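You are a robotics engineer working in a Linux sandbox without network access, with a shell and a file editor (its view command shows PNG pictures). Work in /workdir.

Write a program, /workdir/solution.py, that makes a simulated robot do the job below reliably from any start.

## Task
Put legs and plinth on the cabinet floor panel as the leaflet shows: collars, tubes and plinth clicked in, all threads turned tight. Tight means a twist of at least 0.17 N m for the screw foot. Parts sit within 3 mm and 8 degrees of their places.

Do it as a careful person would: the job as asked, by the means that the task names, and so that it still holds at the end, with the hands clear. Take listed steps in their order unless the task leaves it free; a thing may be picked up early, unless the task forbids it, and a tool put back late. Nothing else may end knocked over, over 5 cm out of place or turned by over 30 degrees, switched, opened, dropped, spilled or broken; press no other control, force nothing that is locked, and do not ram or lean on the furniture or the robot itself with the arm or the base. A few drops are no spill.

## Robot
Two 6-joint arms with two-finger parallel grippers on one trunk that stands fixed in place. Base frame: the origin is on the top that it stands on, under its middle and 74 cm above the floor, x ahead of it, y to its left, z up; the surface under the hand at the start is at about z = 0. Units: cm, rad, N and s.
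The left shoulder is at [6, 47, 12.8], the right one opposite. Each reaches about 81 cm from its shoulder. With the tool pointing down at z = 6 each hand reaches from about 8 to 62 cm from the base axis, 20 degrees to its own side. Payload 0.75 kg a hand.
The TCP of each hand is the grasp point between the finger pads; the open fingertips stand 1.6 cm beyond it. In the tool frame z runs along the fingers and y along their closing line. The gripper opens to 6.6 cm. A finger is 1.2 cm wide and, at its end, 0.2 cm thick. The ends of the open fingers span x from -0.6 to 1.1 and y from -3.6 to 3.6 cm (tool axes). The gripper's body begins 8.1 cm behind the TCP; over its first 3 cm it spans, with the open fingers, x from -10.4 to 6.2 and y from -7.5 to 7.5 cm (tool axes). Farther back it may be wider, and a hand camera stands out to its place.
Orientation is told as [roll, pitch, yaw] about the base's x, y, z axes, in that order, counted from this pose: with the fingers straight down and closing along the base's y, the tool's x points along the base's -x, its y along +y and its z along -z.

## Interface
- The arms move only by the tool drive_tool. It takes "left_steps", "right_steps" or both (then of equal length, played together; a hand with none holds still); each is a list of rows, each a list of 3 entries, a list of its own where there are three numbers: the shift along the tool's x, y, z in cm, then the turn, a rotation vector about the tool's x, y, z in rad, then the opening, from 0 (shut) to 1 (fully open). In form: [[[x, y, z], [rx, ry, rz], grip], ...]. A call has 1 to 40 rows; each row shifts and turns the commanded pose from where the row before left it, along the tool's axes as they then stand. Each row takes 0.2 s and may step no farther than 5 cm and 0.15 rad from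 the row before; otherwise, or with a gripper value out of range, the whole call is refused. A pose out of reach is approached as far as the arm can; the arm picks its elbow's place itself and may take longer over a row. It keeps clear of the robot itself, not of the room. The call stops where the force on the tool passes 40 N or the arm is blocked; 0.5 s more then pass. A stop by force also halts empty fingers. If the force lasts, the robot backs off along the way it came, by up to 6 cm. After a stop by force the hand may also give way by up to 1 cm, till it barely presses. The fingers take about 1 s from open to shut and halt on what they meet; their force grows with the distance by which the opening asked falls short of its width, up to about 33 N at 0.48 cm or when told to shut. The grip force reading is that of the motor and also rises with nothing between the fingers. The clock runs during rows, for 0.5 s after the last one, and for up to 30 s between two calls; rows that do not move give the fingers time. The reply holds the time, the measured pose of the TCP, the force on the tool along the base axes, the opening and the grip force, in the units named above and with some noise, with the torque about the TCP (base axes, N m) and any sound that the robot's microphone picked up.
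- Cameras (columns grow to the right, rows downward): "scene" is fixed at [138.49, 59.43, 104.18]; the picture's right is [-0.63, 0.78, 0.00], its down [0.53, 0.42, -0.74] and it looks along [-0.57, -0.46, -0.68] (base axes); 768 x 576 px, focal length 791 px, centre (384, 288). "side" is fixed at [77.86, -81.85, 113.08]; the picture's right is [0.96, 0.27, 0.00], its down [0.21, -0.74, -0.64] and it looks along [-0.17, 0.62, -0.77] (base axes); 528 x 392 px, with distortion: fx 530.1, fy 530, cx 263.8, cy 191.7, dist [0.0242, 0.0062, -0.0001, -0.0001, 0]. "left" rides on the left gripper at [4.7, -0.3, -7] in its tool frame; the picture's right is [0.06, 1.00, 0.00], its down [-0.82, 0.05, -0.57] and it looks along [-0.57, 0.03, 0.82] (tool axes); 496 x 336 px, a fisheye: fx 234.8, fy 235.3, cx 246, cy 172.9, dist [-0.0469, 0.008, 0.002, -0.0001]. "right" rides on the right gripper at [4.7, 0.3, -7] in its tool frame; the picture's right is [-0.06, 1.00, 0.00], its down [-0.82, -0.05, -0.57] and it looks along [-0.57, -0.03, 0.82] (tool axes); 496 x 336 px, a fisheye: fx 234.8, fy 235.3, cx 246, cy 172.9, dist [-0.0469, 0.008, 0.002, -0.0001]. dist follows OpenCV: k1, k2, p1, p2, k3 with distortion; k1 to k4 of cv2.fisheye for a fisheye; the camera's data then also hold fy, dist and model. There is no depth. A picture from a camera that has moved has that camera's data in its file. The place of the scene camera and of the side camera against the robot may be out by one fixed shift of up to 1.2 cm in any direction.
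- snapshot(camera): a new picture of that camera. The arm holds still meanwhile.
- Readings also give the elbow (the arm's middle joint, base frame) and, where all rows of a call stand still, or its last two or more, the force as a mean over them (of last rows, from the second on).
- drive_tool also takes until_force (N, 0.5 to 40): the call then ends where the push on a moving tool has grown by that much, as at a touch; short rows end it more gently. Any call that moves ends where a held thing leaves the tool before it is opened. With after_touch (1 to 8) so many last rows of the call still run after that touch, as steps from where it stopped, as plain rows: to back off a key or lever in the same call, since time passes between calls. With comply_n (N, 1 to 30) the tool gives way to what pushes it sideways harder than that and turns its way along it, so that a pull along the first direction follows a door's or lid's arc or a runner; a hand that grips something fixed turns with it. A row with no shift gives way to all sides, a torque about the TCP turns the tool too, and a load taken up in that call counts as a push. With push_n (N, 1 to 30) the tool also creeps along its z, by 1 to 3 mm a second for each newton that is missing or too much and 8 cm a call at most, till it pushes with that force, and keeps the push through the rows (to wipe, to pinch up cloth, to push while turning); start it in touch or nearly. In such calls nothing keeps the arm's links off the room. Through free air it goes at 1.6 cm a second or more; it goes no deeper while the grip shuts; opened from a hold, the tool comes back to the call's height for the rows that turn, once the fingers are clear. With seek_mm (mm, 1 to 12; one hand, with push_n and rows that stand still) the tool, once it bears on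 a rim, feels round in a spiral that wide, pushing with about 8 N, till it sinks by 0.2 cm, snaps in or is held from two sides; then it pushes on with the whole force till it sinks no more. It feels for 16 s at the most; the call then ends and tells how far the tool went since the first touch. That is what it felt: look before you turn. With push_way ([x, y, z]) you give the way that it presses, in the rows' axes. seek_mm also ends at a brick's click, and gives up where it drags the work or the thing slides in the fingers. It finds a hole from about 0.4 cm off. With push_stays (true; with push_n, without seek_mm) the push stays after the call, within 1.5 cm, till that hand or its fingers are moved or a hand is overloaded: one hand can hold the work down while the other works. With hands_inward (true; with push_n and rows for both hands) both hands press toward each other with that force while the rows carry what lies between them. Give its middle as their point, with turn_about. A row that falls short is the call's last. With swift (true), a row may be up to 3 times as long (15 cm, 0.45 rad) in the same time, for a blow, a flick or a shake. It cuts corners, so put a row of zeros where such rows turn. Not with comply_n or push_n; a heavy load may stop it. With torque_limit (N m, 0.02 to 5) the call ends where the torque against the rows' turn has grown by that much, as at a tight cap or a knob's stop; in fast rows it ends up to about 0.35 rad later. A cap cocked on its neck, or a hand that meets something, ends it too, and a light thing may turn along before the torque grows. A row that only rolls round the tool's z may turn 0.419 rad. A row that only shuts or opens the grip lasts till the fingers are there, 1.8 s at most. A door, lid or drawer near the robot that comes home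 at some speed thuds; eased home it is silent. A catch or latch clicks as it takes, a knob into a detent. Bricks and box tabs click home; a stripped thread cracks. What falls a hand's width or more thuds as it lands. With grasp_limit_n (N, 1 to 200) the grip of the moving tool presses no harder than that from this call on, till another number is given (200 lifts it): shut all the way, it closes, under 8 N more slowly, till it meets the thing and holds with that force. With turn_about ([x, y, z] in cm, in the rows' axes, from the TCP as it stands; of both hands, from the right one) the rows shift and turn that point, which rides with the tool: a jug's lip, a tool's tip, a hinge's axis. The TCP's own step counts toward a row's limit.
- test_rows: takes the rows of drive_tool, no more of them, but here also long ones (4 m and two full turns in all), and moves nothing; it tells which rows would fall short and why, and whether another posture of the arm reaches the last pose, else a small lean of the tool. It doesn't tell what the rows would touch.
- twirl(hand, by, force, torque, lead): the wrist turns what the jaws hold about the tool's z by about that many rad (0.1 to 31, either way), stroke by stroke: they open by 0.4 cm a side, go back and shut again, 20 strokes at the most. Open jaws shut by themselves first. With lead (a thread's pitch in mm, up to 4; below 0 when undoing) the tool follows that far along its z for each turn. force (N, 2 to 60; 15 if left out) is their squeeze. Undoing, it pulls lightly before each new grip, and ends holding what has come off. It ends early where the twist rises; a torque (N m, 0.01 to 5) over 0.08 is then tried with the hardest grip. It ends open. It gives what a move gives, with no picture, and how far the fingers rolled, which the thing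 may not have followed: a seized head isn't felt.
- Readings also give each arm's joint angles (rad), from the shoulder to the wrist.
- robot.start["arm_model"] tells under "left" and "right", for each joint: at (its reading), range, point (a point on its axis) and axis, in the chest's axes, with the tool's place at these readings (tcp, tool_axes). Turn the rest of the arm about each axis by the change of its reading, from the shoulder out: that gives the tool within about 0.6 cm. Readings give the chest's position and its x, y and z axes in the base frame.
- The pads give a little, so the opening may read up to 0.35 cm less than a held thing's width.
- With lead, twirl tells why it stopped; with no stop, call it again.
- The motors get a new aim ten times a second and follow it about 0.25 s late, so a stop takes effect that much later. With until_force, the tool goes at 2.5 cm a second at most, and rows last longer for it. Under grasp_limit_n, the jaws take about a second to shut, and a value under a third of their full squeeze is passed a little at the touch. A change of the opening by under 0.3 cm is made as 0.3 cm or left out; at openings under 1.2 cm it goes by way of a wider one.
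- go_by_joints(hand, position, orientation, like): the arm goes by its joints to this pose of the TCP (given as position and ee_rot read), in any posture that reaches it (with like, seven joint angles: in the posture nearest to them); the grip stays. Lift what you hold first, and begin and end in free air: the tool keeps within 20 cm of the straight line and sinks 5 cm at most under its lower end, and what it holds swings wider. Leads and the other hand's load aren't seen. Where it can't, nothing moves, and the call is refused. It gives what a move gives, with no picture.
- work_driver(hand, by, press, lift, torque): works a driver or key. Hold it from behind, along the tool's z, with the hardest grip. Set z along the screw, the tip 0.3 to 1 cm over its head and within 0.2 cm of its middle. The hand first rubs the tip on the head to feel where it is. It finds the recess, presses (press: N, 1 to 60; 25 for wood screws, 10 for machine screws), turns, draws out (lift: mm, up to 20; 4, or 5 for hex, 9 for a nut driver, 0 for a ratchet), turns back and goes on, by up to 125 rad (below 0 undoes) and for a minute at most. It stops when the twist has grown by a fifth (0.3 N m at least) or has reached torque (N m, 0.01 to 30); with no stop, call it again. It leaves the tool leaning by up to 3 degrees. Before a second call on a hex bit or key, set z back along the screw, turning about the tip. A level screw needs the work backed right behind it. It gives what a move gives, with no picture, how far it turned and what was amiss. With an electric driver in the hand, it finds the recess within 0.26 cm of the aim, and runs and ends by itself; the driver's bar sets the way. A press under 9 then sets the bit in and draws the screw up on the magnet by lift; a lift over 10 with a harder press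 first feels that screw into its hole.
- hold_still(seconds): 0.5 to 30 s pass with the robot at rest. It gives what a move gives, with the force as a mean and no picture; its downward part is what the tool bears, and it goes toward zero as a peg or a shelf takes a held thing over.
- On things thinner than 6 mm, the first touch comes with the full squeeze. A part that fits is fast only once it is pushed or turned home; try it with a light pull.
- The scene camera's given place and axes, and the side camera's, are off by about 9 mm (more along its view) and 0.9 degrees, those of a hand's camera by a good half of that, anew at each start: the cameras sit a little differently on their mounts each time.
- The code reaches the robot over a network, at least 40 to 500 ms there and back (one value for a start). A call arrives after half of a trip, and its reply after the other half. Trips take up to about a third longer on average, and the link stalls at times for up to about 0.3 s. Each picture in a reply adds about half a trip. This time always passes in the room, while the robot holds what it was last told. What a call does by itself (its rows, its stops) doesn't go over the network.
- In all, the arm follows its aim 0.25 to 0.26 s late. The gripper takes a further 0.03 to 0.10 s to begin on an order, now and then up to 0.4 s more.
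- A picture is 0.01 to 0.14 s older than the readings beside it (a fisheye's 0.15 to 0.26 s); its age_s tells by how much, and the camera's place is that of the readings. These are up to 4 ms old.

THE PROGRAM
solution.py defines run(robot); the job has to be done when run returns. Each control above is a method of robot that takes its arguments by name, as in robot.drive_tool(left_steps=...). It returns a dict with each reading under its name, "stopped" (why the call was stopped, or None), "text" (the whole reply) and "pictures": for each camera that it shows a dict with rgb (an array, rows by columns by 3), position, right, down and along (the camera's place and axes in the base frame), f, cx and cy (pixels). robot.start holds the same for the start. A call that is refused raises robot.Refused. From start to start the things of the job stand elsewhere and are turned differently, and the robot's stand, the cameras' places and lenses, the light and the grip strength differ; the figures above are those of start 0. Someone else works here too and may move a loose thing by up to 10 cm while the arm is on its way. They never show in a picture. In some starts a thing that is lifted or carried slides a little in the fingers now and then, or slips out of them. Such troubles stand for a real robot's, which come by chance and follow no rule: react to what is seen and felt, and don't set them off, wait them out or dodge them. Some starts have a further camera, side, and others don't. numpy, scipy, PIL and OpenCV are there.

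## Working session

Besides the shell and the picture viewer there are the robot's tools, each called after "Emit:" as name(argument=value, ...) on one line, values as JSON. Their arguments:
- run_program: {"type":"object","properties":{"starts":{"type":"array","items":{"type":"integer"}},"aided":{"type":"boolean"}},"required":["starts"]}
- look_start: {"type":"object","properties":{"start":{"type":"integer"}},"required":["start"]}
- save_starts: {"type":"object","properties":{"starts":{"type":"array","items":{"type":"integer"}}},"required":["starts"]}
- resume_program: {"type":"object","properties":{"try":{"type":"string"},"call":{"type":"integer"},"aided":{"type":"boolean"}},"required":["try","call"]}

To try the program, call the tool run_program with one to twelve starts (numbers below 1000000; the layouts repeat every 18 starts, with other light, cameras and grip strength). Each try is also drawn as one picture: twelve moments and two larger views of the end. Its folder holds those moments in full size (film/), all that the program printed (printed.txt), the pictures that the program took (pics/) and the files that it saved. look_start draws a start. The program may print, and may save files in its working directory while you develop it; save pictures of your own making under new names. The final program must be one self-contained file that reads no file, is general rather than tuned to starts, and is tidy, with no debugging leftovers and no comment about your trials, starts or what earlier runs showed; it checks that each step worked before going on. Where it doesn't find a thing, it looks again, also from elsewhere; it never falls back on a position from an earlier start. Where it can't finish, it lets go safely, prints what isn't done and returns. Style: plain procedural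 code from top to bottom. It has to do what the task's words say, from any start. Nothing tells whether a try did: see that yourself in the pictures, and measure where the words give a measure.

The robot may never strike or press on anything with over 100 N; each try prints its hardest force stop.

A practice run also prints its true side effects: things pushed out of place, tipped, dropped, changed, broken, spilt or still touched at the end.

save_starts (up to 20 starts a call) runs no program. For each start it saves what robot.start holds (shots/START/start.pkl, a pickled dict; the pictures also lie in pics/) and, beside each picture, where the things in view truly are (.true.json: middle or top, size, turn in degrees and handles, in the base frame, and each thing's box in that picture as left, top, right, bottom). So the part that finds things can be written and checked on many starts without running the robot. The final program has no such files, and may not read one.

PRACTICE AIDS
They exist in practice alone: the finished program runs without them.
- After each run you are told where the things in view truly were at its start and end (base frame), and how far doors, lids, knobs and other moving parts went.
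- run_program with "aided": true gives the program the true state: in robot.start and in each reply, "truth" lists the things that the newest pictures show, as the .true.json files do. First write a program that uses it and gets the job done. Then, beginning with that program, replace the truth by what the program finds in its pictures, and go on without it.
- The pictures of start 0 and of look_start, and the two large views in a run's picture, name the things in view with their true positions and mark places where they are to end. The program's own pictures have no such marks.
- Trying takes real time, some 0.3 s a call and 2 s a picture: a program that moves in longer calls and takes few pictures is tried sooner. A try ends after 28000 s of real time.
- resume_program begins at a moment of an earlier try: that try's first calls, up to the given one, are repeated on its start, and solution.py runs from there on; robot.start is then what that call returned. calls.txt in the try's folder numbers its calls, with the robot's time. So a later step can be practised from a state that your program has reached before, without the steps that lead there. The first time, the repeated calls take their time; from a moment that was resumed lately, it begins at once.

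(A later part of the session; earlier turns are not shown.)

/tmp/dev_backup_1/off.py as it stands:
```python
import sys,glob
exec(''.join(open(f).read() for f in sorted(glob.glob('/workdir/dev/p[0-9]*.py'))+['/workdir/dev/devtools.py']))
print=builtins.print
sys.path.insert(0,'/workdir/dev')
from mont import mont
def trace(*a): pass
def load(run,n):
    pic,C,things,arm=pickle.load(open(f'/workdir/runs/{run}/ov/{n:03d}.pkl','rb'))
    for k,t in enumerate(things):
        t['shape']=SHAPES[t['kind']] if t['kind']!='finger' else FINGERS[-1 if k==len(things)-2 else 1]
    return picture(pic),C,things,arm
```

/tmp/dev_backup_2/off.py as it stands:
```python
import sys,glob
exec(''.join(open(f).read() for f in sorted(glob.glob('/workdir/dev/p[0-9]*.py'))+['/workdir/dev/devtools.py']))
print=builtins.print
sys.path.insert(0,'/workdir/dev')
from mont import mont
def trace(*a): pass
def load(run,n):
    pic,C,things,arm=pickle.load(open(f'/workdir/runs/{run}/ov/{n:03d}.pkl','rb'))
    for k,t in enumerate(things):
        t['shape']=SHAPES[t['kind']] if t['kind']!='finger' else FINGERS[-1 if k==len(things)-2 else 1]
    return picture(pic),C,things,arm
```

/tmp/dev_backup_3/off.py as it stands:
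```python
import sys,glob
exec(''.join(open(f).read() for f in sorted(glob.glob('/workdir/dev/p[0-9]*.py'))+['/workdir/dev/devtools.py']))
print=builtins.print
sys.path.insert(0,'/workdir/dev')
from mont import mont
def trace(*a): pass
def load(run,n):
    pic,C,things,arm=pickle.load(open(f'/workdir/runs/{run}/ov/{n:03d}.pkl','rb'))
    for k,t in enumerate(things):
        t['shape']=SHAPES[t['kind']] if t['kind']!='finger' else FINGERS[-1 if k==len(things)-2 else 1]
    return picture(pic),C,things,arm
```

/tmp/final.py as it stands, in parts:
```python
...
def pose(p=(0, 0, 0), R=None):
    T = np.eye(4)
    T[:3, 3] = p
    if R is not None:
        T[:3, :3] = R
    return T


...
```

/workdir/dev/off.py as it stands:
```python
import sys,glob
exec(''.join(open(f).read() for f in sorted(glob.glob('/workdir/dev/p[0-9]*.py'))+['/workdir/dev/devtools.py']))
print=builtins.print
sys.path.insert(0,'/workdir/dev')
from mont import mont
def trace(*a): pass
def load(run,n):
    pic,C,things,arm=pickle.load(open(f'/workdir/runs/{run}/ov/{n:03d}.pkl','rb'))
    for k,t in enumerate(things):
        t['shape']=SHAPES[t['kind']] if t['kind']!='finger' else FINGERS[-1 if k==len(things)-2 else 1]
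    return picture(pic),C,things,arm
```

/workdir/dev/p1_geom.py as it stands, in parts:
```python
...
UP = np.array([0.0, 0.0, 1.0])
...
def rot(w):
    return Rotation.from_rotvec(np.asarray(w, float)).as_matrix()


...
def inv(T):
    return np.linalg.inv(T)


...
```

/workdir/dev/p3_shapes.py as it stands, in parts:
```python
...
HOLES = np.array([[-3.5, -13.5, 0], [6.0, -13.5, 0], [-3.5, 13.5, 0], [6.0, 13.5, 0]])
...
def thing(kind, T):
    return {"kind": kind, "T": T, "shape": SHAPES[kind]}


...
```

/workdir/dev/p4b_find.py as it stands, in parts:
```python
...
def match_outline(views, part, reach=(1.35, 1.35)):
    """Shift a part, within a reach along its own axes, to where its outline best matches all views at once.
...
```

```bash
cd /workdir/runs; for s in 7 4 3 0 1 19 14 13; do echo "=== $s $(head -1 033_start$s/log.txt)"; awk '/before_plinth0/{f=1} f' 033_start$s/log.txt | grep -E "^  lug|askew|FAULT|Setback|CARRY|TRUTH|again\?|pressed|Not done|Legs|Traceback|Error" | sed -E 's/\[[-0-9., ]+, 5\.9\] //g; s/plinth \[.*//; s/TRUTH clip/T/' | cut -c1-110 | awk '/^CARRY/{printf "\n%s %s %s", $1,$3,$4; match($0,/cost.*/); next} {printf " |%s", $0}' | sed 's/  */ /g' | cut -c1-420 | head -24; echo; done
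```

```text
=== 7 MODE 0 (45, -10)
 | lug 0 0 0.7 0.7 | askew -0.6 | T y90; clip y90; |FAULT turning 0 44.412210051289215
CARRY right clip | lug 2 0 0.66 0.66 | askew 0.0 | T y90; clip y137; |FAULT turning 2 -9.971380279326542
CARRY left clip | T y81; clip y137; collar [55.7, 18.9, 3.4] y158; tube [55.7, -8.1, 7.2] y113; foot [52.5, 31.7, 3.0] y90; c |FAULT done | again? plinth 0.0 [0. 0. 0.] | lug 2 350 0.58 0.19 | askew 8.8 | T y81; clip y137; 
CARRY left clip | lug 2 0 0.68 0.68 | askew -0.8 | T y91; clip y137; | lug 0 45 0.71 0.06 | askew -47.7 | T y91; clip y137; 
CARRY right clip | lug 0 0 0.68 0.68 | askew -0.1 | T y91; clip y90; 
CARRY left | pressed 1 [ 0.09 0.2 -0.08] [5.78, -3.77, 24.85] | lug 2 0 0.32 0.32 | askew -0.8 | T y90; clip y90; | lug 0 0 0.26 0.26 | askew -0.4 | T y90; clip y90; | T y90; clip y90; collar [55.7, 18.9, 3.4] y158; tube [55.6, -8.1, 7.2] y113; foot [52.5, 31.7, 3.0] y90; co |Legs and plinth are fitted.

=== 4 MODE 1 (-60, 100)
 | lug 0 0 0.65 0.65 | askew -2.2 | T y92; clip y89; |FAULT turning 0 -62.180996795728035
CARRY right clip |FAULT turning 0 -16.463901033298498
CARRY right clip | lug 2 0 0.49 0.49 | askew 0.8 | T y30; clip y89; |FAULT turning 2 100.7505150600097
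CARRY left clip |FAULT turning 2 55.07908404100297
CARRY left clip |FAULT turning 2 9.304125587400291
CARRY left clip | T y30; clip y-168; collar [66.7, -20.5, 2.6] y90; tube [55.7, -8.1, 7.2] y114; foot [52.5, 31.7, 3.0] y90; |FAULT done | again? plinth 0.0 [ 0. -0.15 -0. ] | lug 0 300 0.62 0.04 | askew 60.8 | T y30; clip y-168; 
CARRY right clip | lug 0 0 0.66 0.66 | askew 37.0 | T y54; clip y-168; 
CARRY right clip |Setback: a clip is not where it was seen. | T y54; clip y-168; collar [66.7, -20.5, 2.6] y90; tube [55.7, -8.1, 7.2] y114; foot [52.5, 31.7, 3.0] y90; | again? panel 0.0 [-0.15 -0. 0. ] | again? plinth 0.0 [ 0. -0.15 -0. ] | lug 0 0 0.58 0.58 | askew 36.8 | T y54; clip y-168; 
CARRY right clip | lug 0 0 0.67 0.67 | askew -0.0 | T y90; clip y-168; | lug 2 320 0.21 0.05 | askew 39.7 | T y90; clip y-168; 
CARRY left clip |Setback: a clip is not where it was seen. | T y90; clip y-168; collar [66.7, -20.5, 2.6] y90; tube [55.7, -8.0, 7.2] y114; foot [52.5, 31.7, 3.0] y90; | again? panel 0.0 [-0.15 -0. 0. ] | again? plinth 0.0 [ 0. -0.15 0. ] | lug 0 0 0.7 0.7 | askew 0.3 | T y90; clip y-168; | lug 2 295 0.2 0.19 | askew 40.6 | T y90; clip y-168; 
CARRY left clip |Setback: a clip is not where it was seen. | T y90; clip y-168; collar [66.7, -20.5, 2.6] y90; tube [55.7, -8.0, 7.2] y114; foot [52.5, 31.7, 3.0] y90; | again? panel 0.0 [0. 0. 0.] | again? plinth 0.0 [ 0. -0.15 0. ] | lug 0 0 0.7 0.7 | askew 0.3 | T y90; clip y-168; | lug 2 0 0.18 0.18 | askew 40.6 | T y90; clip y-168; 
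CARRY left clip |Setback: a clip is not where it was seen. | T y90; clip y-168; collar [66.7, -20.5, 2.6] y90; tube [55.7, -8.0, 7.2] y114; foot [52.5, 31.7, 3.0] y90; | again? panel 0.0 [0. 0. 0.] | again? plinth 0.0 [ 0. -0.15 0. ] | lug 0 0 0.64 0.64 | askew 0.4 | T y90; clip y-168; | lug 2 0 0.16 0.16 | askew 41.3 | T y90; clip y-168; 
CARRY left clip |Setback: a clip is not where it was seen. | T y90; clip y-168; collar [66.7, -20.5, 2.6] y90; tube [55.7, -8.0, 7.2] y114; foot [52.5, 31.7, 3.0] y90; | T y90; clip y-168; collar [66.7, -20.5, 2.6] y90; tube [55.7, -8.0, 7.2] y114; foot [52.5, 31.7, 3.0] y90; |Not done: plinth.

=== 3 MODE 2 (170, 7)
 | lug 0 0 0.72 0.72 | askew -0.7 | T y90; clip y90; |FAULT turning 0 169.30983701969316
CARRY right clip |FAULT turning 0 122.73867813554578
CARRY right clip |FAULT turning 0 75.5403934203252
CARRY right clip |FAULT turning 0 51.18884930390146
CARRY right clip |FAULT turning 0 5.656586934459984
CARRY right clip | lug 2 0 0.59 0.59 | askew -0.3 | T y-101; clip y90; |FAULT turning 2 6.659083653270314
CARRY left clip | T y-101; clip y97; collar [55.5, 19.0, 3.4] y165; tube [55.3, -8.0, 7.2] y112; foot [52.5, 31.7, 3.0] y90; |FAULT done | again? plinth 0.061 [-0.09 4.05 0. ] | lug 0 170 0.69 0.08 | askew -170.2 | T y-101; clip y97; 
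CARRY right clip | lug 0 0 0.6 0.6 | askew -123.3 | T y-147; clip y97; 
CARRY right clip | lug 0 0 0.54 0.54 | askew -78.2 | T y168; clip y97; 
CARRY right clip | lug 0 0 0.6 0.6 | askew -32.9 | T y123; clip y97; 
CARRY right clip | lug 0 0 0.61 0.61 | askew -0.5 | T y90; clip y97; | lug 2 5 0.56 0.27 | askew -7.4 | T y90; clip y97; 
CARRY left clip |Setback: a clip is not where it was seen. | T y90; clip y97; collar [55.5, 19.0, 3.4] y165; tube [55.4, -8.0, 7.2] y112; foot [52.5, 31.7, 3.0] y90; co | again? panel 0.0 [0. 0. 0.] | again? plinth 0.053 [0.2 4.2 0. ] | lug 0 0 0.61 0.61 | askew -0.3 | T y90; clip y97; | lug 2 0 0.51 0.51 | askew -7.8 | T y90; clip y97; 
CARRY left clip |Setback: a clip is not where it was seen. | T y90; clip y97; collar [55.5, 19.0, 3.4] y165; tube [55.4, -8.0, 7.2] y112; foot [52.5, 31.7, 3.0] y90; co | again? panel 0.0 [0. 0. 0.] | again? plinth 0.086 [0.05 3.9 0. ] | lug 0 0 0.57 0.57 | askew -0.3 | T y90; clip y97; | lug 2 0 0.55 0.55 | askew -7.1 | T y90; clip y97; 
CARRY left clip | lug 2 0 0.62 0.62 | askew -0.3 | T y90; clip y90; 
CARRY left | pressed 0 [ 0.06 -0.01 0.08] [17.06, -13.71, 33.84] | pressed 0 [0.06 0.24 0.05] None | pressed 0 [-0.02 -0.09 0.04] [9.8, -10.1, 28.84] | pressed 0 [0.03 0.16 0.02] [17.72, -13.67, 37.67] | pressed 0 [-0.09 0.1 0.02] [5.65, -4.08, 34.68] | pressed 0 [-0.1 -0. -0.04] [15.09, -11.42, 30.31] | pressed 0 [ 0.12 0.06 -0.07] [16.14, -11.42, 36.52] | pressed 0 [-0.09 0.29 -0.1 ] [0.88, -1.03, 35.68] | pressed 

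=== 0 MODE 3 (-110, 25)
 | lug 0 0 0.6 0.6 | askew -0.2 | T y90; clip y90; |FAULT turning 0 -110.20075032998413
CARRY right clip |FAULT turning 0 -63.17572521886517
CARRY right clip |FAULT turning 0 -17.358702249926125
CARRY right clip | lug 2 0 0.48 0.48 | askew -0.0 | T y-19; clip y90; |FAULT turning 2 24.983910619144346
CARRY left clip |Setback: a clip is not where it was seen. | T y-19; clip y90; collar [55.7, 18.9, 3.4] y165; tube [55.5, -8.1, 7.2] y114; foot [52.5, 31.7, 3.0] y90; c | T y-19; clip y90; collar [55.7, 18.9, 3.4] y165; tube [55.5, -8.1, 7.2] y114; foot [52.5, 31.7, 3.0] y90; c |FAULT done | again? plinth 0.0 [ 0.15 -0.15 -0. ] | lug 0 250 0.27 0.05 | askew 108.5 | T y-19; clip y90; 
CARRY right clip | lug 0 0 0.69 0.69 | askew 61.7 | T y28; clip y90; 
CARRY right clip | lug 0 0 0.69 0.69 | askew 38.2 | T y52; clip y90; 
CARRY right clip | lug 0 0 0.7 0.7 | askew -0.5 | T y90; clip y90; | lug 2 0 0.48 0.48 | askew -0.3 | T y90; clip y90; 
CARRY left | pressed 1 [-0.05 0.08 -0.07] [2.72, -3.94, 25.75] | lug 0 235 0.25 0.2 | askew 0.1 | T y90; clip y91; | lug 2 0 0.21 0.21 | askew 0.5 | T y90; clip y91; | T y90; clip y91; collar [55.7, 19.0, 3.4] y165; tube [55.5, -8.0, 7.2] y114; foot [52.5, 31.7, 3.0] y90; co |Legs and plinth are fitted.

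=== 1 MODE 4 (-8, 45)
 | lug 0 0 0.69 0.69 | askew -0.4 | T y91; clip y91; |FAULT turning 0 -8.36930592934084
CARRY right clip |Setback: a clip is not where it was seen. | T y91; clip y91; collar [55.7, 19.0, 3.4] y156; tube [55.7, -8.0, 7.2] y112; foot [52.5, 31.7, 3.0] y90; co | lug 2 0 0.46 0.46 | askew -0.5 | T y91; clip y91; |FAULT turning 2 44.50219003075717
CARRY left clip |Setback: a clip is not where it was seen. | T y91; clip y91; collar [55.7, 19.0, 3.4] y156; tube [55.7, -8.0, 7.2] y112; foot [52.5, 31.7, 3.0] y90; co | T y91; clip y91; collar [55.7, 19.0, 3.4] y156; tube [55.7, -8.0, 7.2] y112; foot [52.5, 31.7, 3.0] y90; co |FAULT done | again? plinth 0.0 [ 0.3 -0.6 -0. ] | lug 0 0 0.67 0.67 | askew -0.4 | T y91; clip y91; | lug 2 0 0.49 0.49 | askew -1.0 | T y91
CARRY left |FAULT drop plinth |Setback: a plinth has slipped out of the left hand. | T y91; clip y91; collar [55.7, 19.0, 3.4] y156; tube [55.7, -8.0, 7.2] y112; foot [52.5, 31.7, 3.0] y90; co | again? panel 0.0 [ 0.45 -0.3 -0. ] | again? plinth 0.0 [ 0.15 -0.45 -0. ] | lug 0 0 0.72 0.72 | askew -0.3 | T y91; clip y91; | lug 2 0 0.46 0.46 | askew -1.0 | T y91; clip y91; 
CARRY left | pressed 1 [ 0.13 -0.06 0.48] [13.38, -9.61, 24.19] | lug 0 355 0.23 0.21 | askew 2.2 | T y88; clip y88; | lug 2 255 0.16 -0.01 | askew 104.3 | T y88; clip y88; |Setback: a clip has turned away from the plinth. | T y88; clip y88; collar [55.7, 19.0, 3.4] y156; tube [55.6, -8.0, 7.2] y112; foot [52.5, 31.7, 3.0] y90; co | again? panel 0.0 [ 0.45 -0.3 -0. ] | lug 0 0 0.39 0.39 | askew 2.5 | T y88; clip y88;

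=== 19 MODE 5 (-25, -150)
 | lug 0 0 0.7 0.7 | askew -0.4 | T y91; clip y91; |FAULT turning 0 -25.433559265076713
CARRY right clip | lug 2 5 0.35 0.31 | askew -0.9 | T y91; clip y66; |FAULT turning 2 -150.9392687555074
CARRY left clip |Setback: a clip is not where it was seen. | T y91; clip y66; collar [55.8, 18.9, 3.4] y159; tube [55.7, -8.1, 7.2] y115; foot [52.5, 31.7, 3.0] y90; co | T y91; clip y66; collar [55.8, 18.9, 3.4] y159; tube [55.7, -8.1, 7.2] y115; foot [52.5, 31.7, 3.0] y90; co |FAULT done | again? plinth 0.142 [0.17 4.2 0. ] | lug 2 0 0.36 0.36 | askew -1.3 | T y91; clip y66; | lug 0 335 0.7 0.23 | askew 24.6 | T y9
CARRY right clip |Setback: a clip is not where it was seen. | T y92; clip y71; collar [55.9, 18.6, 3.4] y160; tube [56.6, -8.4, 7.2] y116; foot [52.5, 31.7, 3.0] y90; co | again? panel 0.0 [ 0.9 -0.01 -0. ] | again? plinth 0.0 [0.3 0.15 0. ] | lug 2 0 0.37 0.37 | askew -0.9 | T y92; clip y71; | lug 0 5 0.59 0.38 | askew 21.3 | T y92; clip y71; 
CARRY right clip |Setback: a clip is not where it was seen. | T y94; clip y72; collar [56.1, 18.7, 3.4] y162; tube [57.4, -8.3, 7.2] y118; foot [52.5, 31.7, 3.0] y90; co | again? panel 0.0 [ 0.44 0.31 -0. ] | again? plinth 0.0 [ 0.3 0.15 -0. ] | lug 2 0 0.39 0.39 | askew -1.3 | T y94; clip y72; | lug 0 0 0.65 0.65 | askew 21.6 | T y94; clip y72; 
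CARRY right clip | lug 0 0 0.66 0.66 | askew -0.0 | T y95; clip y94; 
CARRY left | pressed 1 [-0.21 0.14 -0.05] [14.48, -10.33, 30.83] | lug 2 255 0.17 -0.05 | askew 104.2 | T y95; clip y94; |Setback: a clip has turned away from the plinth. | T y95; clip y94; collar [56.2, 18.8, 3.4] y163; tube [57.9, -8.2, 7.2] y119; foot [52.5, 31.7, 3.0] y90; co | again? panel 0.0 [ 0.15 0.01 -0. ] | lug 2 100 0.21 0.17 | askew 103.0 | T y95; clip y94; |Setback: a clip has turned away from the plint

=== 14 MODE 6 (80, -45)
 | lug 0 0 0.72 0.72 | askew -0.6 | T y91; clip y90; |FAULT turning 0 79.44055077095662
CARRY right clip |FAULT turning 0 31.238477832904117
CARRY right clip | lug 2 0 0.5 0.5 | askew -0.7 | T y170; clip y90; |FAULT turning 2 -45.66852611043398
CARRY left clip |Setback: a clip is not where it was seen. | T y170; clip y90; collar [55.6, 18.9, 3.4] y143; tube [55.7, -8.1, 7.2] y113; foot [52.5, 31.7, 3.0] y90; c | T y170; clip y90; collar [55.6, 18.9, 3.4] y143; tube [55.7, -8.1, 7.2] y113; foot [52.5, 31.7, 3.0] y90; c |FAULT done | again? plinth 0.0 [-0.15 0. -0. ] | lug 0 80 0.6 0.02 | askew -80.4 | T y170; clip y90; 
CARRY right clip | lug 0 0 0.79 0.79 | askew -33.5 | T y124; clip y90; 
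CARRY right clip | lug 0 0 0.69 0.69 | askew 0.1 | T y90; clip y90; | lug 2 0 0.57 0.57 | askew -0.5 | T y90; clip y90; 
CARRY left | pressed 1 [0.09 0.13 0.02] [15.5, -10.24, 28.62] | lug 0 0 0.4 0.4 | askew 0.9 | T y90; clip y90; | lug 2 255 0.18 0.15 | askew -0.3 | T y90; clip y90; | T y90; clip y90; collar [55.6, 19.0, 3.4] y143; tube [55.7, -8.0, 7.2] y113; foot [52.5, 31.7, 3.0] y90; co |Legs and plinth are fitted.

=== 13 MODE 7 (20, -85)
 | lug 0 0 0.62 0.62 | askew -0.1 | T y90; clip y90; |FAULT turning 0 19.91385857055965
CARRY right clip |Setback: a clip is not where it was seen. | T y90; clip y90; collar [55.9, 18.9, 3.4] y173; tube [55.7, -8.1, 7.2] y113; foot [52.5, 31.7, 3.0] y90; co | lug 2 0 0.49 0.49 | askew -0.3 | T y90; clip y90; |FAULT turning 2 -85.25578485347043
CARRY left clip |FAULT turning 2 -44.79738829859141
CARRY left clip | T y3; clip y90; collar [55.9, 18.9, 3.4] y173; tube [55.7, -8.1, 7.2] y113; foot [52.6, 31.7, 3.0] y90; col |FAULT done | again? plinth 0.0 [-0.3 0.3 0. ] | lug 2 275 0.35 0.02 | askew 86.8 | T y3; clip y90; 
CARRY left clip | lug 2 0 0.48 0.48 | askew 39.7 | T y50; clip y90; 
CARRY left clip | lug 2 0 0.49 0.49 | askew -0.6 | T y90; clip y90; | lug 0 0 0.69 0.69 | askew -0.3 | T y90; clip y90; 
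CARRY left |FAULT drop plinth |Setback: a plinth has slipped out of the left hand. | T y90; clip y90; collar [56.0, 18.9, 3.4] y173; tube [55.7, -8.1, 7.2] y113; foot [52.6, 31.7, 3.0] y90; co | again? panel 0.0 [ 0.15 -0.3 -0. ] | again? plinth 0.0 [-0.15 0.15 0. ] | lug 2 0 0.48 0.48 | askew -0.5 | T y90; clip y90; | lug 0 0 0.66 0.66 | askew -0.3 | T y90; clip y90; 
CARRY left | pressed 1 [-0.22 -0.01 0.12] [14.94, -9.77, 27.36] | lug 2 355 0.17 0.07 | askew -1.1 | T y91; clip y90; | lug 0 0 0.52 0.52 | askew -0.2 | T y91; clip y90; | T y91; clip y90; collar [56.0, 18.9, 3.4] y173; tube [55.8, -8.1, 7.2] y113; foot [52.6, 31.7, 3.0] y90; co |Legs and plinth are fitted.
```

```bash
cd /workdir/runs; awk '/before_plinth0/{f=1} f' 033_start19/log.txt | grep -v "^   TRUTH" | sed -n '/FAULT done/,$p' | head -50 | cut -c1-170; echo; for s in 4 3 0 1 14 13; do grep -B2 "Setback: a clip is not" 033_start$s/log.txt | grep -E "look|shows" | cut -c1-60 | paste - - | head -3; done
```

```text
FAULT done
  again? plinth 0.142 [0.17 4.2  0.  ]
  look #112 t=698.5 seen [1041.  847.] change [-0.21  0.08 -0.26] [ 0.4 -0.   0.2] gain 1.28
  look #113 t=705.7 seen [627. 524.] change [ 0.06  0.07 -0.02] [-0. -0. -0.] gain 1.34
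  lug 2 0 0.36 0.36
  refit #114 t=705.7 seen [128.  77.] change [ 0.01 -0.    0.03] [0.  0.  2.1] gain 1.34
  askew -1.3
  look #116 t=705.7 seen [1019.  818.] change [-0.14  0.09 -0.26] [0.5 0.  0.2] gain 1.28
  look #117 t=717.7 seen [695. 566.] change [0.07 0.02 0.05] [-0.   0.1  0. ] gain 1.01
  lug 0 335 0.7 0.23
  refit #118 t=717.7 seen [163. 133.] change [-0.    0.01  0.01] [ 0.  -0.  -0.1] gain 1.01
  askew 24.6
CARRY t=717.7 right clip [54.65 -9.19  5.13] -> [54.65 -9.19  5.13] {'cost': 0.54, 'tilt': 0.7, 'from': 0.39, 'to': 0.39}
  look #120 t=726.4 seen [250. 137.] change [0.02 0.09 0.03] [-0.1 -0.  -0. ] gain 1.23
  shows clip [61.45  0.  ]
Setback: a clip is not where it was seen.
  again? panel 0.0 [ 0.9  -0.01 -0.  ]
  look #122 t=732.1 seen [792. 625.] change [-0.11 -0.15 -0.17] [ 0.5 -0.   0. ] gain 1.28
  look #123 t=739.5 seen [288. 226.] change [-0.01 -0.   -0.01] [-0.  0.  0.] gain 1.43
  look #124 t=743.6 seen [271. 197.] change [0.02 0.01 0.02] [ 0. -0. -0.] gain 1.45
  look #125 t=750.7 seen [591. 497.] change [0.02 0.04 0.01] [-0.   0.1 -0.1] gain 1.16
  look #126 t=754.9 seen [262. 241.] change [-0.03 -0.02  0.04] [ 0.1 -0.   0.1] gain 1.24
  look #127 t=757.7 seen [790. 625.] change [-0.08 -0.19 -0.11] [ 0.6 -0.   0. ] gain 1.28
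  found tube [ 42.23 -21.61   0.9 ] 0 0.85
  found collar [ 50.03 -21.49   0.9 ] 0 0.82
  found foot [51.57 30.55  0.9 ] 0 0.81
  found foot [42.87 30.59  0.9 ] 0 0.8
  found tube [ 49.69 -30.64   0.9 ] 0 0.77
  found collar [ 57.94 -30.67   0.9 ] 0 0.8
CHECKPOINT before_plinth0x t 763.2
  again? plinth 0.0 [0.3  0.15 0.  ]
  look #128 t=757.7 seen [986. 814.] change [-0.1  -0.18 -0.11] [ 0.6 -0.   0. ] gain 1.28
  look #129 t=770.1 seen [727. 600.] change [-0.02  0.02 -0.01] [-0.   0.1  0. ] gain 1.30
  lug 2 0 0.37 0.37
  refit #130 t=770.1 seen [128.  79.] change [ 0.01  0.02 -0.05] [ 0.   0.  -0.4] gain 1.30
  askew -0.9
  look #132 t=770.1 seen [976. 799.] change [-0.05 -0.   -0.33] [0.5 0.1 0.1] gain 1.28
  look #133 t=782.6 seen [722. 598.] change [ 0.05 -0.   -0.01] [-0.1  0.  -0. ] gain 1.19
  lug 0 5 0.59 0.38
  refit #134 t=782.6 seen [163. 125.] change [ 0.05 -0.01 -0.04] [ 0.   0.  -1.7] gain 1.19
  askew 21.3
CARRY t=782.6 right clip [55.59 -9.56  5.09] -> [55.59 -9.56  5.09] {'cost': 0.46, 'tilt': 0.7, 'from': 0.39, 'to': 0.39}
  look #136 t=791.0 seen [258. 131.] change [ 0.01 -0.1  -0.04] [-0.1 -0.   0.1] gain 1.18
  shows clip [87.5  7. ]
Setback: a clip is not where it was seen.
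  again? panel 0.0 [ 0.44  0.31 -0.  ]
  look #138 t=796.8 seen [773. 613.] change [-0.05 -0.14 -0.21] [0.5 0.  0. ] gain 1.27
  look #139 t=804.0 seen [331. 286.] change [-0.   -0.01  0.01] [0.1 0.  0. ] gain 1.30
  look #140 t=808.0 seen [268. 204.] change [0.02 0.01 0.01] [ 0. -0. -0.] gain 1.52
  look #141 t=815.0 seen [612. 548.] change [0.   0.1  0.04] [-0.   0.1 -0.1] gain 1.13

  look #132 t=679.6 seen [132. 127.] change [ 0.06 -0.04  0.	  shows clip [0. 0.]
  look #161 t=771.9 seen [352. 224.] change [-0.01  0.01 -0.	  shows clip [159.29  36.62]
  look #179 t=835.0 seen [345. 224.] change [-0.01  0.   -0.	  shows clip [155.75  38.48]
  look #169 t=899.9 seen [130. 121.] change [ 0.01  0.02 -0.	  shows clip [0. 0.]
  look #185 t=963.5 seen [128. 122.] change [ 0.02 -0.01  0.	  shows clip [0. 0.]
  look #106 t=641.0 seen [257. 217.] change [ 0.04 -0.02  0.	  shows clip [1. 1.]
  look #85 t=564.7 seen [246. 233.] change [0.01 0.03 0.01] 	  shows clip [0. 0.]
  look #91 t=583.9 seen [243. 216.] change [0.01 0.03 0.13] 	  shows clip [3. 3.]
  look #114 t=725.7 seen [169. 160.] change [ 0.09 -0.03  0.	  shows clip [0. 0.]
  look #85 t=566.3 seen [234. 214.] change [ 0.   -0.   -0.0	  shows clip [0. 0.]
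```

```bash
cd /workdir/runs; for f in 02[0-9]*/log.txt 03*/log.txt; do grep -h -m1 -E "TRUTH|MOVED" $f | tr ';' '\n' | grep -E "(collar|tube|foot|clip) \[[-0-9., ]+, (2\.6|5\.0|3\.0|1\.7|4\.1|0\.8|2\.1)\] y" | grep -v "y90$" | tr '\n' ' ' | sed "s|^\(.\)|${f%/*} \1|"; echo; done | grep . | cut -c1-220
```

```text
021_start0  foot [60.0, 31.7, 3.0] y85 
021_start10  foot [66.9, 31.8, 3.0] y84 
021_start13  tube [60.6, -31.5, 5.0] y75  collar [45.1, -17.9, 2.6] y93  tube [60.3, -21.2, 5.0] y83 
021_start15  tube [59.8, -20.9, 5.0] y75 
021_start20  foot [63.8, 31.4, 3.0] y87 
021_start5  collar [45.6, -25.7, 2.6] y87 
022_start20  tube [58.9, -39.4, 4.1] y74  tube [51.4, -39.4, 4.1] y60 
022_start58  tube [51.1, -39.2, 4.1] y67  tube [58.9, -39.3, 4.1] y75 
032_start1  tube [43.4, -30.4, 5.0] y76  tube [59.2, -39.2, 4.1] y74  tube [50.9, -39.3, 4.1] y62 
032_start17  tube [43.1, -30.9, 5.0] y92  tube [54.9, -39.3, 4.1] y75  tube [47.0, -39.2, 4.1] y67 
032_start6    TRUTH clip [63.6, 31.7, 1.7] y91 
033_start19    TRUTH clip [59.2, 35.3, 1.7] y91 
```

```bash
cd /workdir/dev; cat mont.py; python3 - <<'E'
import cv2,numpy as np
d='/workdir/runs/033_start19/ov/'
ims=[cv2.resize(cv2.imread(d+f),(744,504)) for f in ('117_look.jpg','120_look.jpg','133_look.jpg','136_look.jpg')]
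cv2.imwrite('/tmp/m.png',np.vstack([np.hstack(ims[:2]),np.hstack(ims[2:])]))
E
grep -n "" ../runs/033_start19/calls.txt | awk '/ 71[0-9]\.| 72[0-9]\./' | cut -c1-200 | head -20
```

```text
import sys, cv2, numpy as np
def mont(ims,cols,out='/tmp/a.png',scale=1.0,labels=None):
    ims=[cv2.imread(i) if isinstance(i,str) else i for i in ims]
    ims=[cv2.resize(i,None,fx=scale,fy=scale,interpolation=cv2.INTER_CUBIC if scale>1 else cv2.INTER_AREA) for i in ims]
    h=max(i.shape[0] for i in ims); w=max(i.shape[1] for i in ims)
    rows=-(-len(ims)//cols); M=np.zeros((rows*h,cols*w,3),'u1')
    for k,i in enumerate(ims):
        M[k//cols*h:k//cols*h+i.shape[0],k%cols*w:k%cols*w+i.shape[1]]=i
        if labels: cv2.putText(M,str(labels[k]),(k%cols*w+3,k//cols*h+14),0,.5,(0,255,255),1)
    cv2.imwrite(out,M)
if __name__=='__main__':
    f=sys.argv[3:]
    mont(f,int(sys.argv[1]),scale=float(sys.argv[2]),labels=[x.split('/')[-1][:-4] for x in f])
408:408 712.8 s drive_tool
409:409 713.7 s go_by_joints
410:410 717.7 s drive_tool
411:411 717.9 s snapshot
412:412 719.7 s snapshot
413:413 721.1 s go_by_joints
414:414 726.4 s drive_tool
415:415 726.6 s snapshot
416:416 727.2 s snapshot
417:417 728.3 s drive_tool
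```

View /tmp/m.png

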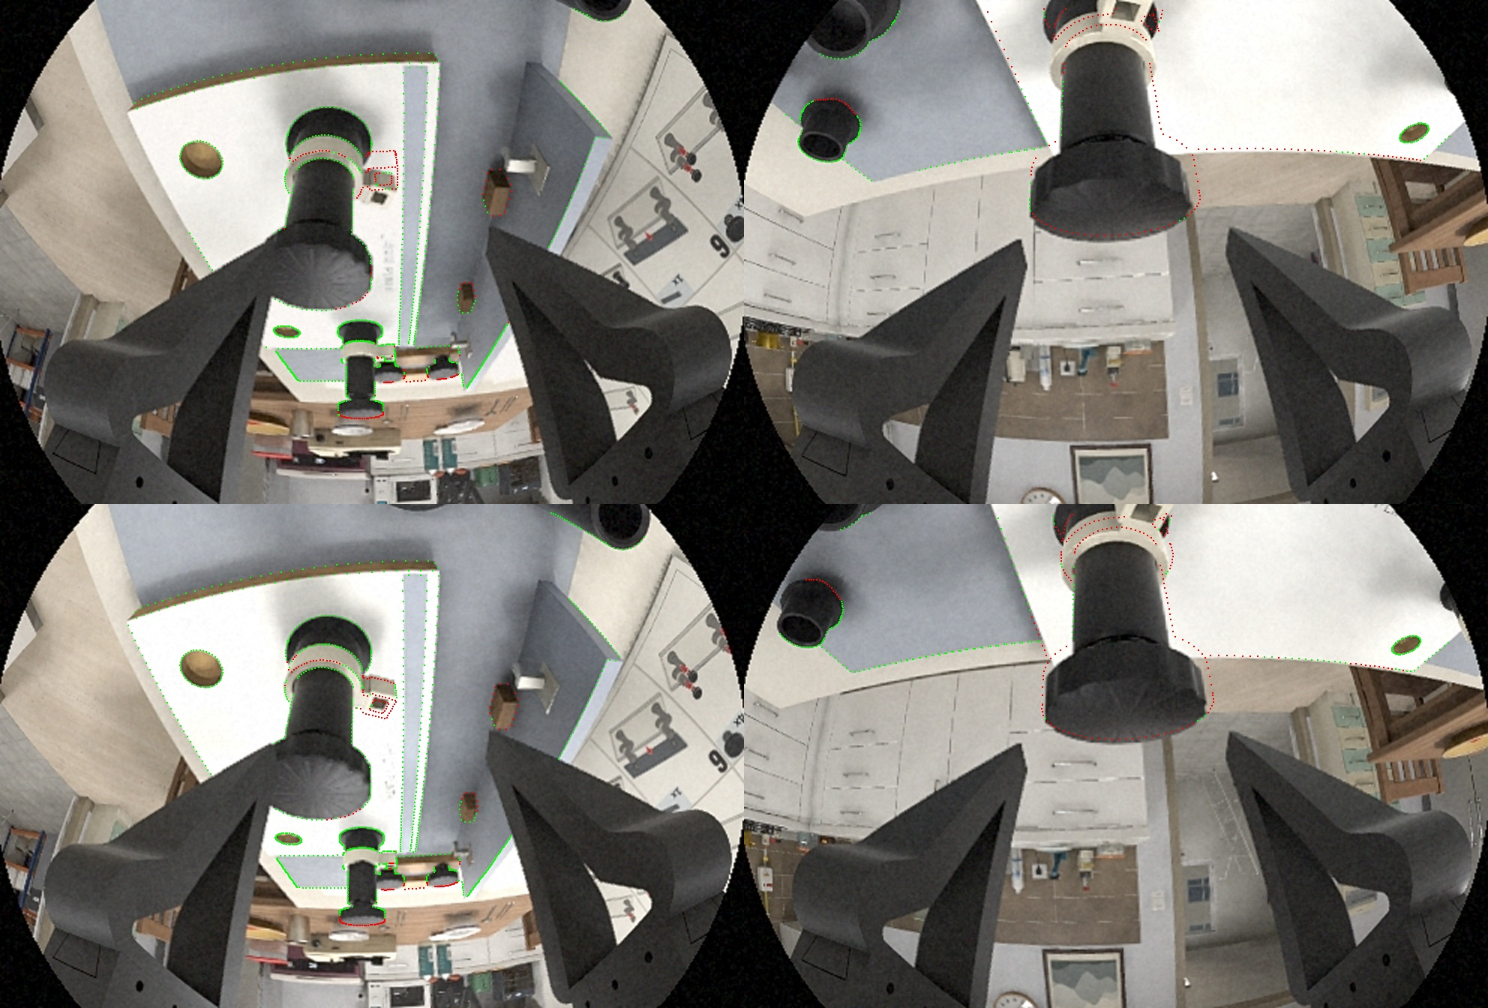

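```bash
cd /workdir/dev; cat > t32.py <<'E'
from off import *
import re
for run in sorted(os.listdir('/workdir/runs'))[int(sys.argv[1])::2]:
    if not run.startswith('033'): continue
    L=open(f'/workdir/runs/{run}/log.txt').read().split('\n')
    recs=[]; looks=[]; seated=False
    for i,l in enumerate(L):
        m=re.match(r'  look #(\d+)',l)
        if m: looks.append(int(m[1]))
        if 'has clicked' not in l and l.startswith('  pressed 1') and recs: seated=True
        if l.startswith('  lug'):
            T=next(x for x in L[i:] if 'TRUTH' in x)
            tr={(0 if float(y)<5 else 2):(float(a)-90+180)%360-180 for y,a in re.findall(r'clip \[\S+ (\S+), 5.9\] y(-?\d+)',T)}
            recs.append((int(l.split()[1]),looks[-2],looks[-1],tr,seated))
    done=set()
    for h,s,o,tr,seated in recs:
        far=[r for r in recs if r[0]!=h and abs(r[3][h]-tr[h])<3 and r[4]==seated]
        if not far or (h,round(tr[h]/6),seated) in done: continue
        done.add((h,round(tr[h]/6),seated))
        f=min(far,key=lambda r:abs(r[2]-o))[2]
        tot=[]
        for ns in ((s,o),(o,f),(s,o,f)):
            sc=[]
            V=[load(run,n) for n in ns]
            panel=V[-1][2][0]['T']
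            # lug at the panel pose of each view: move each camera into the last panel frame
            bare=[]
            for pic,C,things,_ in V:
                M=panel@inv(things[0]['T'])
                bare.append((pic,M@C,[dict(t,T=M@t['T'],shape=t['shape'][:1] if t['kind']=='clip' and t.get('hole')==h else t['shape']) for t in things]))
            ys=np.arange(-180,180,5)
            sc=np.array([match_outline(bare,thing('lug',panel@pose(HOLES[h]+2.4*UP,rot(UP*np.radians(y)))),(0,0)) for y in ys])
            away=np.abs((ys-tr[h]+180)%360-180)>20
            tot.append(f"best {ys[sc.argmax()]:4d} {sc.max():.2f} at0 {sc[36]:5.2f} false {sc[away].max():.2f}")
        print(run[9:],h,'P' if seated else ' ',f"{tr[h]:5.0f}",' | '.join(tot))
E
python3 t32.py 0 > /tmp/a.txt & python3 t32.py 1 > /tmp/b.txt; wait; cat /tmp/a.txt /tmp/b.txt | sort -k3,3 -k2,2
```

```text
0 0       0 best    0 0.59 at0  0.59 false 0.22 | best    0 0.61 at0  0.61 false 0.22 | best    0 0.60 at0  0.60 false 0.21
13 0       0 best    0 0.63 at0  0.63 false 0.22 | best    0 0.57 at0  0.57 false 0.22 | best    0 0.59 at0  0.59 false 0.22
3 0       0 best    0 0.71 at0  0.71 false 0.20 | best    0 0.67 at0  0.67 false 0.20 | best    0 0.70 at0  0.70 false 0.22
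0 2       0 best    0 0.37 at0  0.37 false 0.19 | best    0 0.46 at0  0.46 false 0.18 | best    0 0.45 at0  0.45 false 0.19
13 2       0 best    0 0.46 at0  0.46 false 0.16 | best    0 0.48 at0  0.48 false 0.16 | best    0 0.52 at0  0.52 false 0.19
14 2       0 best    0 0.52 at0  0.52 false 0.19 | best    0 0.51 at0  0.51 false 0.18 | best    0 0.57 at0  0.57 false 0.19
3 2       0 best    0 0.57 at0  0.57 false 0.20 | best    0 0.61 at0  0.61 false 0.16 | best    0 0.61 at0  0.61 false 0.20
7 2       0 best    0 0.66 at0  0.66 false 0.19 | best    0 0.66 at0  0.66 false 0.17 | best    0 0.66 at0  0.66 false 0.18
1 0       1 best    0 0.68 at0  0.68 false 0.18 | best    0 0.65 at0  0.65 false 0.19 | best    0 0.65 at0  0.65 false 0.18
14 0       1 best    0 0.73 at0  0.73 false 0.25 | best    0 0.64 at0  0.64 false 0.23 | best    0 0.67 at0  0.67 false 0.25
1 2       1 best    0 0.43 at0  0.43 false 0.16 | best    0 0.47 at0  0.47 false 0.18 | best    0 0.48 at0  0.48 false 0.16
19 2       1 best    0 0.31 at0  0.31 false 0.20 | best    0 0.38 at0  0.38 false 0.16 | best    0 0.38 at0  0.38 false 0.20
4 0       2 best    0 0.62 at0  0.62 false 0.21 | best    0 0.61 at0  0.61 false 0.20 | best    0 0.62 at0  0.62 false 0.21
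19 2       4 best    0 0.36 at0  0.36 false 0.22 | best    0 0.43 at0  0.43 false 0.17 | best    0 0.43 at0  0.43 false 0.22
3 2       7 best   10 0.50 at0  0.23 false 0.21 | best   10 0.53 at0  0.28 false 0.16 | best   10 0.52 at0  0.29 false 0.21
4 2      -1 best    0 0.48 at0  0.48 false 0.19 | best    0 0.54 at0  0.54 false 0.18 | best    0 0.52 at0  0.52 false 0.19
7 0      47 best   45 0.60 at0  0.06 false 0.20 | best   45 0.56 at0  0.05 false 0.20 | best   45 0.60 at0  0.06 false 0.20
14 0      80 best   80 0.60 at0  0.02 false 0.22 | best   80 0.54 at0  0.05 false 0.19 | best   80 0.60 at0  0.03 false 0.21
19 0     -19 best  -20 0.57 at0  0.15 false 0.21 | best  -20 0.55 at0  0.17 false 0.19 | best  -20 0.55 at0  0.17 false 0.20
19 0     -24 best  -25 0.70 at0  0.22 false 0.23 | best  -25 0.66 at0  0.24 false 0.24 | best  -25 0.67 at0  0.23 false 0.23
4 0     -60 best  -60 0.60 at0  0.04 false 0.18 | best  -60 0.62 at0  0.03 false 0.17 | best  -60 0.63 at0  0.02 false 0.18
4 2     102 best  -40 0.18 at0  0.06 false 0.18 | best  100 0.30 at0  0.10 false 0.17 | best  100 0.32 at0  0.09 false 0.18
3 0     169 best  170 0.71 at0  0.07 false 0.24 | best  170 0.71 at0  0.07 false 0.21 | best  170 0.70 at0  0.08 false 0.22
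0 0    -109 best -115 0.26 at0  0.06 false 0.21 | best -110 0.31 at0  0.08 false 0.22 | best -110 0.38 at0  0.08 false 0.21
0 0 P     0 best    0 0.28 at0  0.28 false 0.22 | best    0 0.25 at0  0.25 false 0.21 | best    0 0.25 at0  0.25 false 0.21
1 0 P    -2 best   -5 0.26 at0  0.19 false 0.17 | best   -5 0.26 at0  0.18 false 0.19 | best   -5 0.27 at0  0.19 false 0.17
13 0 P     0 best    0 0.45 at0  0.45 false 0.22 | best    0 0.37 at0  0.37 false 0.22 | best    0 0.41 at0  0.41 false 0.22
14 0 P     0 best    0 0.38 at0  0.38 false 0.24 | best    0 0.35 at0  0.35 false 0.22 | best    0 0.32 at0  0.32 false 0.24
7 0 P     0 best    0 0.27 at0  0.27 false 0.20 | best    0 0.30 at0  0.30 false 0.21 | best    0 0.32 at0  0.32 false 0.20
0 2 P     1 best    0 0.19 at0  0.19 false 0.17 | best    0 0.31 at0  0.31 false 0.16 | best    0 0.31 at0  0.31 false 0.17
1 2 P    -2 best   85 0.18 at0  0.08 false 0.18 | best   -5 0.26 at0  0.19 false 0.18 | best   -5 0.28 at0  0.21 false 0.18
13 2 P     1 best   -5 0.18 at0  0.09 false 0.18 | best   -5 0.23 at0  0.15 false 0.17 | best   -5 0.28 at0  0.22 false 0.18
14 2 P     0 best   -5 0.22 at0  0.21 false 0.18 | best    0 0.22 at0  0.22 false 0.17 | best    0 0.33 at0  0.33 false 0.18
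7 2 P     0 best    0 0.35 at0  0.35 false 0.19 | best    0 0.35 at0  0.35 false 0.18 | best    0 0.40 at0  0.40 false 0.19
```

```bash
cd /workdir/dev; cat > t33.py <<'E'
from off import *
import re
rnd=np.random.default_rng(1)
for run in sorted(os.listdir('/workdir/runs'))[int(sys.argv[1])::2]:
    if not run.startswith('033'): continue
    L=open(f'/workdir/runs/{run}/log.txt').read().split('FAULT done')[0].split('\n')
    recs={}; looks=[]
    for l in L:
        m=re.match(r'  look #(\d+)',l)
        if m: looks.append(int(m[1]))
        if l.startswith('  lug'): recs[int(l.split()[1])]=looks[-2:]
    V=[load(run,n) for n in (recs[0][0],recs[0][1],recs[2][1])]
    p=V[-1][2][2]; assert p['kind']=='plinth'
    views=[(pic,C,[t for t in things if t['kind']!='plinth']) for pic,C,things,_ in V]
    out=[]
    for dy in (0,.7,-1.2,2,-4,7):
        r=[]
        for vs in (views[:1],views):
            q=dict(p,T=p['T']@pose([0,dy,0])); far=dict(q)
            g=match_outline(vs,far,(0.45,10.5))-match_outline(vs,dict(q),(0.45,0.45))
            r.append(f"{g:.2f}({(far['T']-p['T'])[1,3]:.1f})")
        out.append(f"{dy}: "+'/'.join(r))
    print(run[9:],*out)
E
python3 t33.py 0 > /tmp/a.txt & python3 t33.py 1 > /tmp/b.txt; wait; cat /tmp/a.txt /tmp/b.txt
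```

```text
0 0: 0.00(-0.3)/0.00(0.1) 0.7: 0.07(-0.2)/0.01(-0.0) -1.2: 0.14(-0.3)/0.06(-0.1) 2: 0.16(-0.3)/0.11(0.2) -4: 0.16(-0.3)/0.08(-0.1) 7: 0.22(-0.2)/0.14(0.1)
13 0: 0.00(0.1)/0.00(0.0) 0.7: 0.00(0.5)/0.06(0.1) -1.2: 0.05(0.1)/0.05(0.0) 2: 0.04(0.5)/0.14(0.0) -4: 0.13(0.3)/0.11(-0.7) 7: 0.18(-0.2)/0.15(0.2)
19 0: 0.00(-0.4)/0.00(0.0) 0.7: 0.02(-0.5)/0.05(0.1) -1.2: 0.05(-0.4)/0.03(0.0) 2: 0.16(-0.5)/0.13(0.0) -4: 0.16(-0.5)/0.08(-0.7) 7: 0.22(-0.5)/0.17(0.1)
4 0: 0.00(0.0)/0.00(0.0) 0.7: 0.01(0.1)/0.11(-0.0) -1.2: 0.02(0.0)/0.08(0.0) 2: 0.06(0.1)/0.15(0.0) -4: 0.09(0.1)/0.06(0.0) 7: 0.15(0.1)/0.13(0.1)
1 0: 0.00(-0.1)/0.00(0.0) 0.7: 0.00(-0.2)/0.06(0.1) -1.2: 0.01(-0.1)/0.06(0.0) 2: 0.13(-0.1)/0.14(0.0) -4: 0.15(0.0)/0.08(-0.7) 7: 0.21(0.1)/0.14(0.1)
14 0: 0.00(0.2)/0.00(0.0) 0.7: 0.00(0.1)/0.05(0.1) -1.2: 0.09(0.2)/0.10(0.0) 2: 0.07(0.2)/0.13(0.0) -4: 0.14(0.1)/0.11(0.0) 7: 0.17(0.1)/0.17(0.3)
3 0: 0.00(0.0)/0.00(0.0) 0.7: 0.02(-0.0)/0.08(0.1) -1.2: 0.05(0.0)/0.09(0.0) 2: 0.13(0.1)/0.15(0.0) -4: 0.13(0.1)/0.08(0.0) 7: 0.11(-0.0)/0.09(0.1)
7 0: 0.00(0.0)/0.00(0.0) 0.7: 0.02(-0.0)/0.10(-0.0) -1.2: 0.13(0.0)/0.17(0.0) 2: 0.20(0.0)/0.21(0.0) -4: 0.20(-0.1)/0.13(0.0) 7: 0.25(-0.2)/0.17(0.1)
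```

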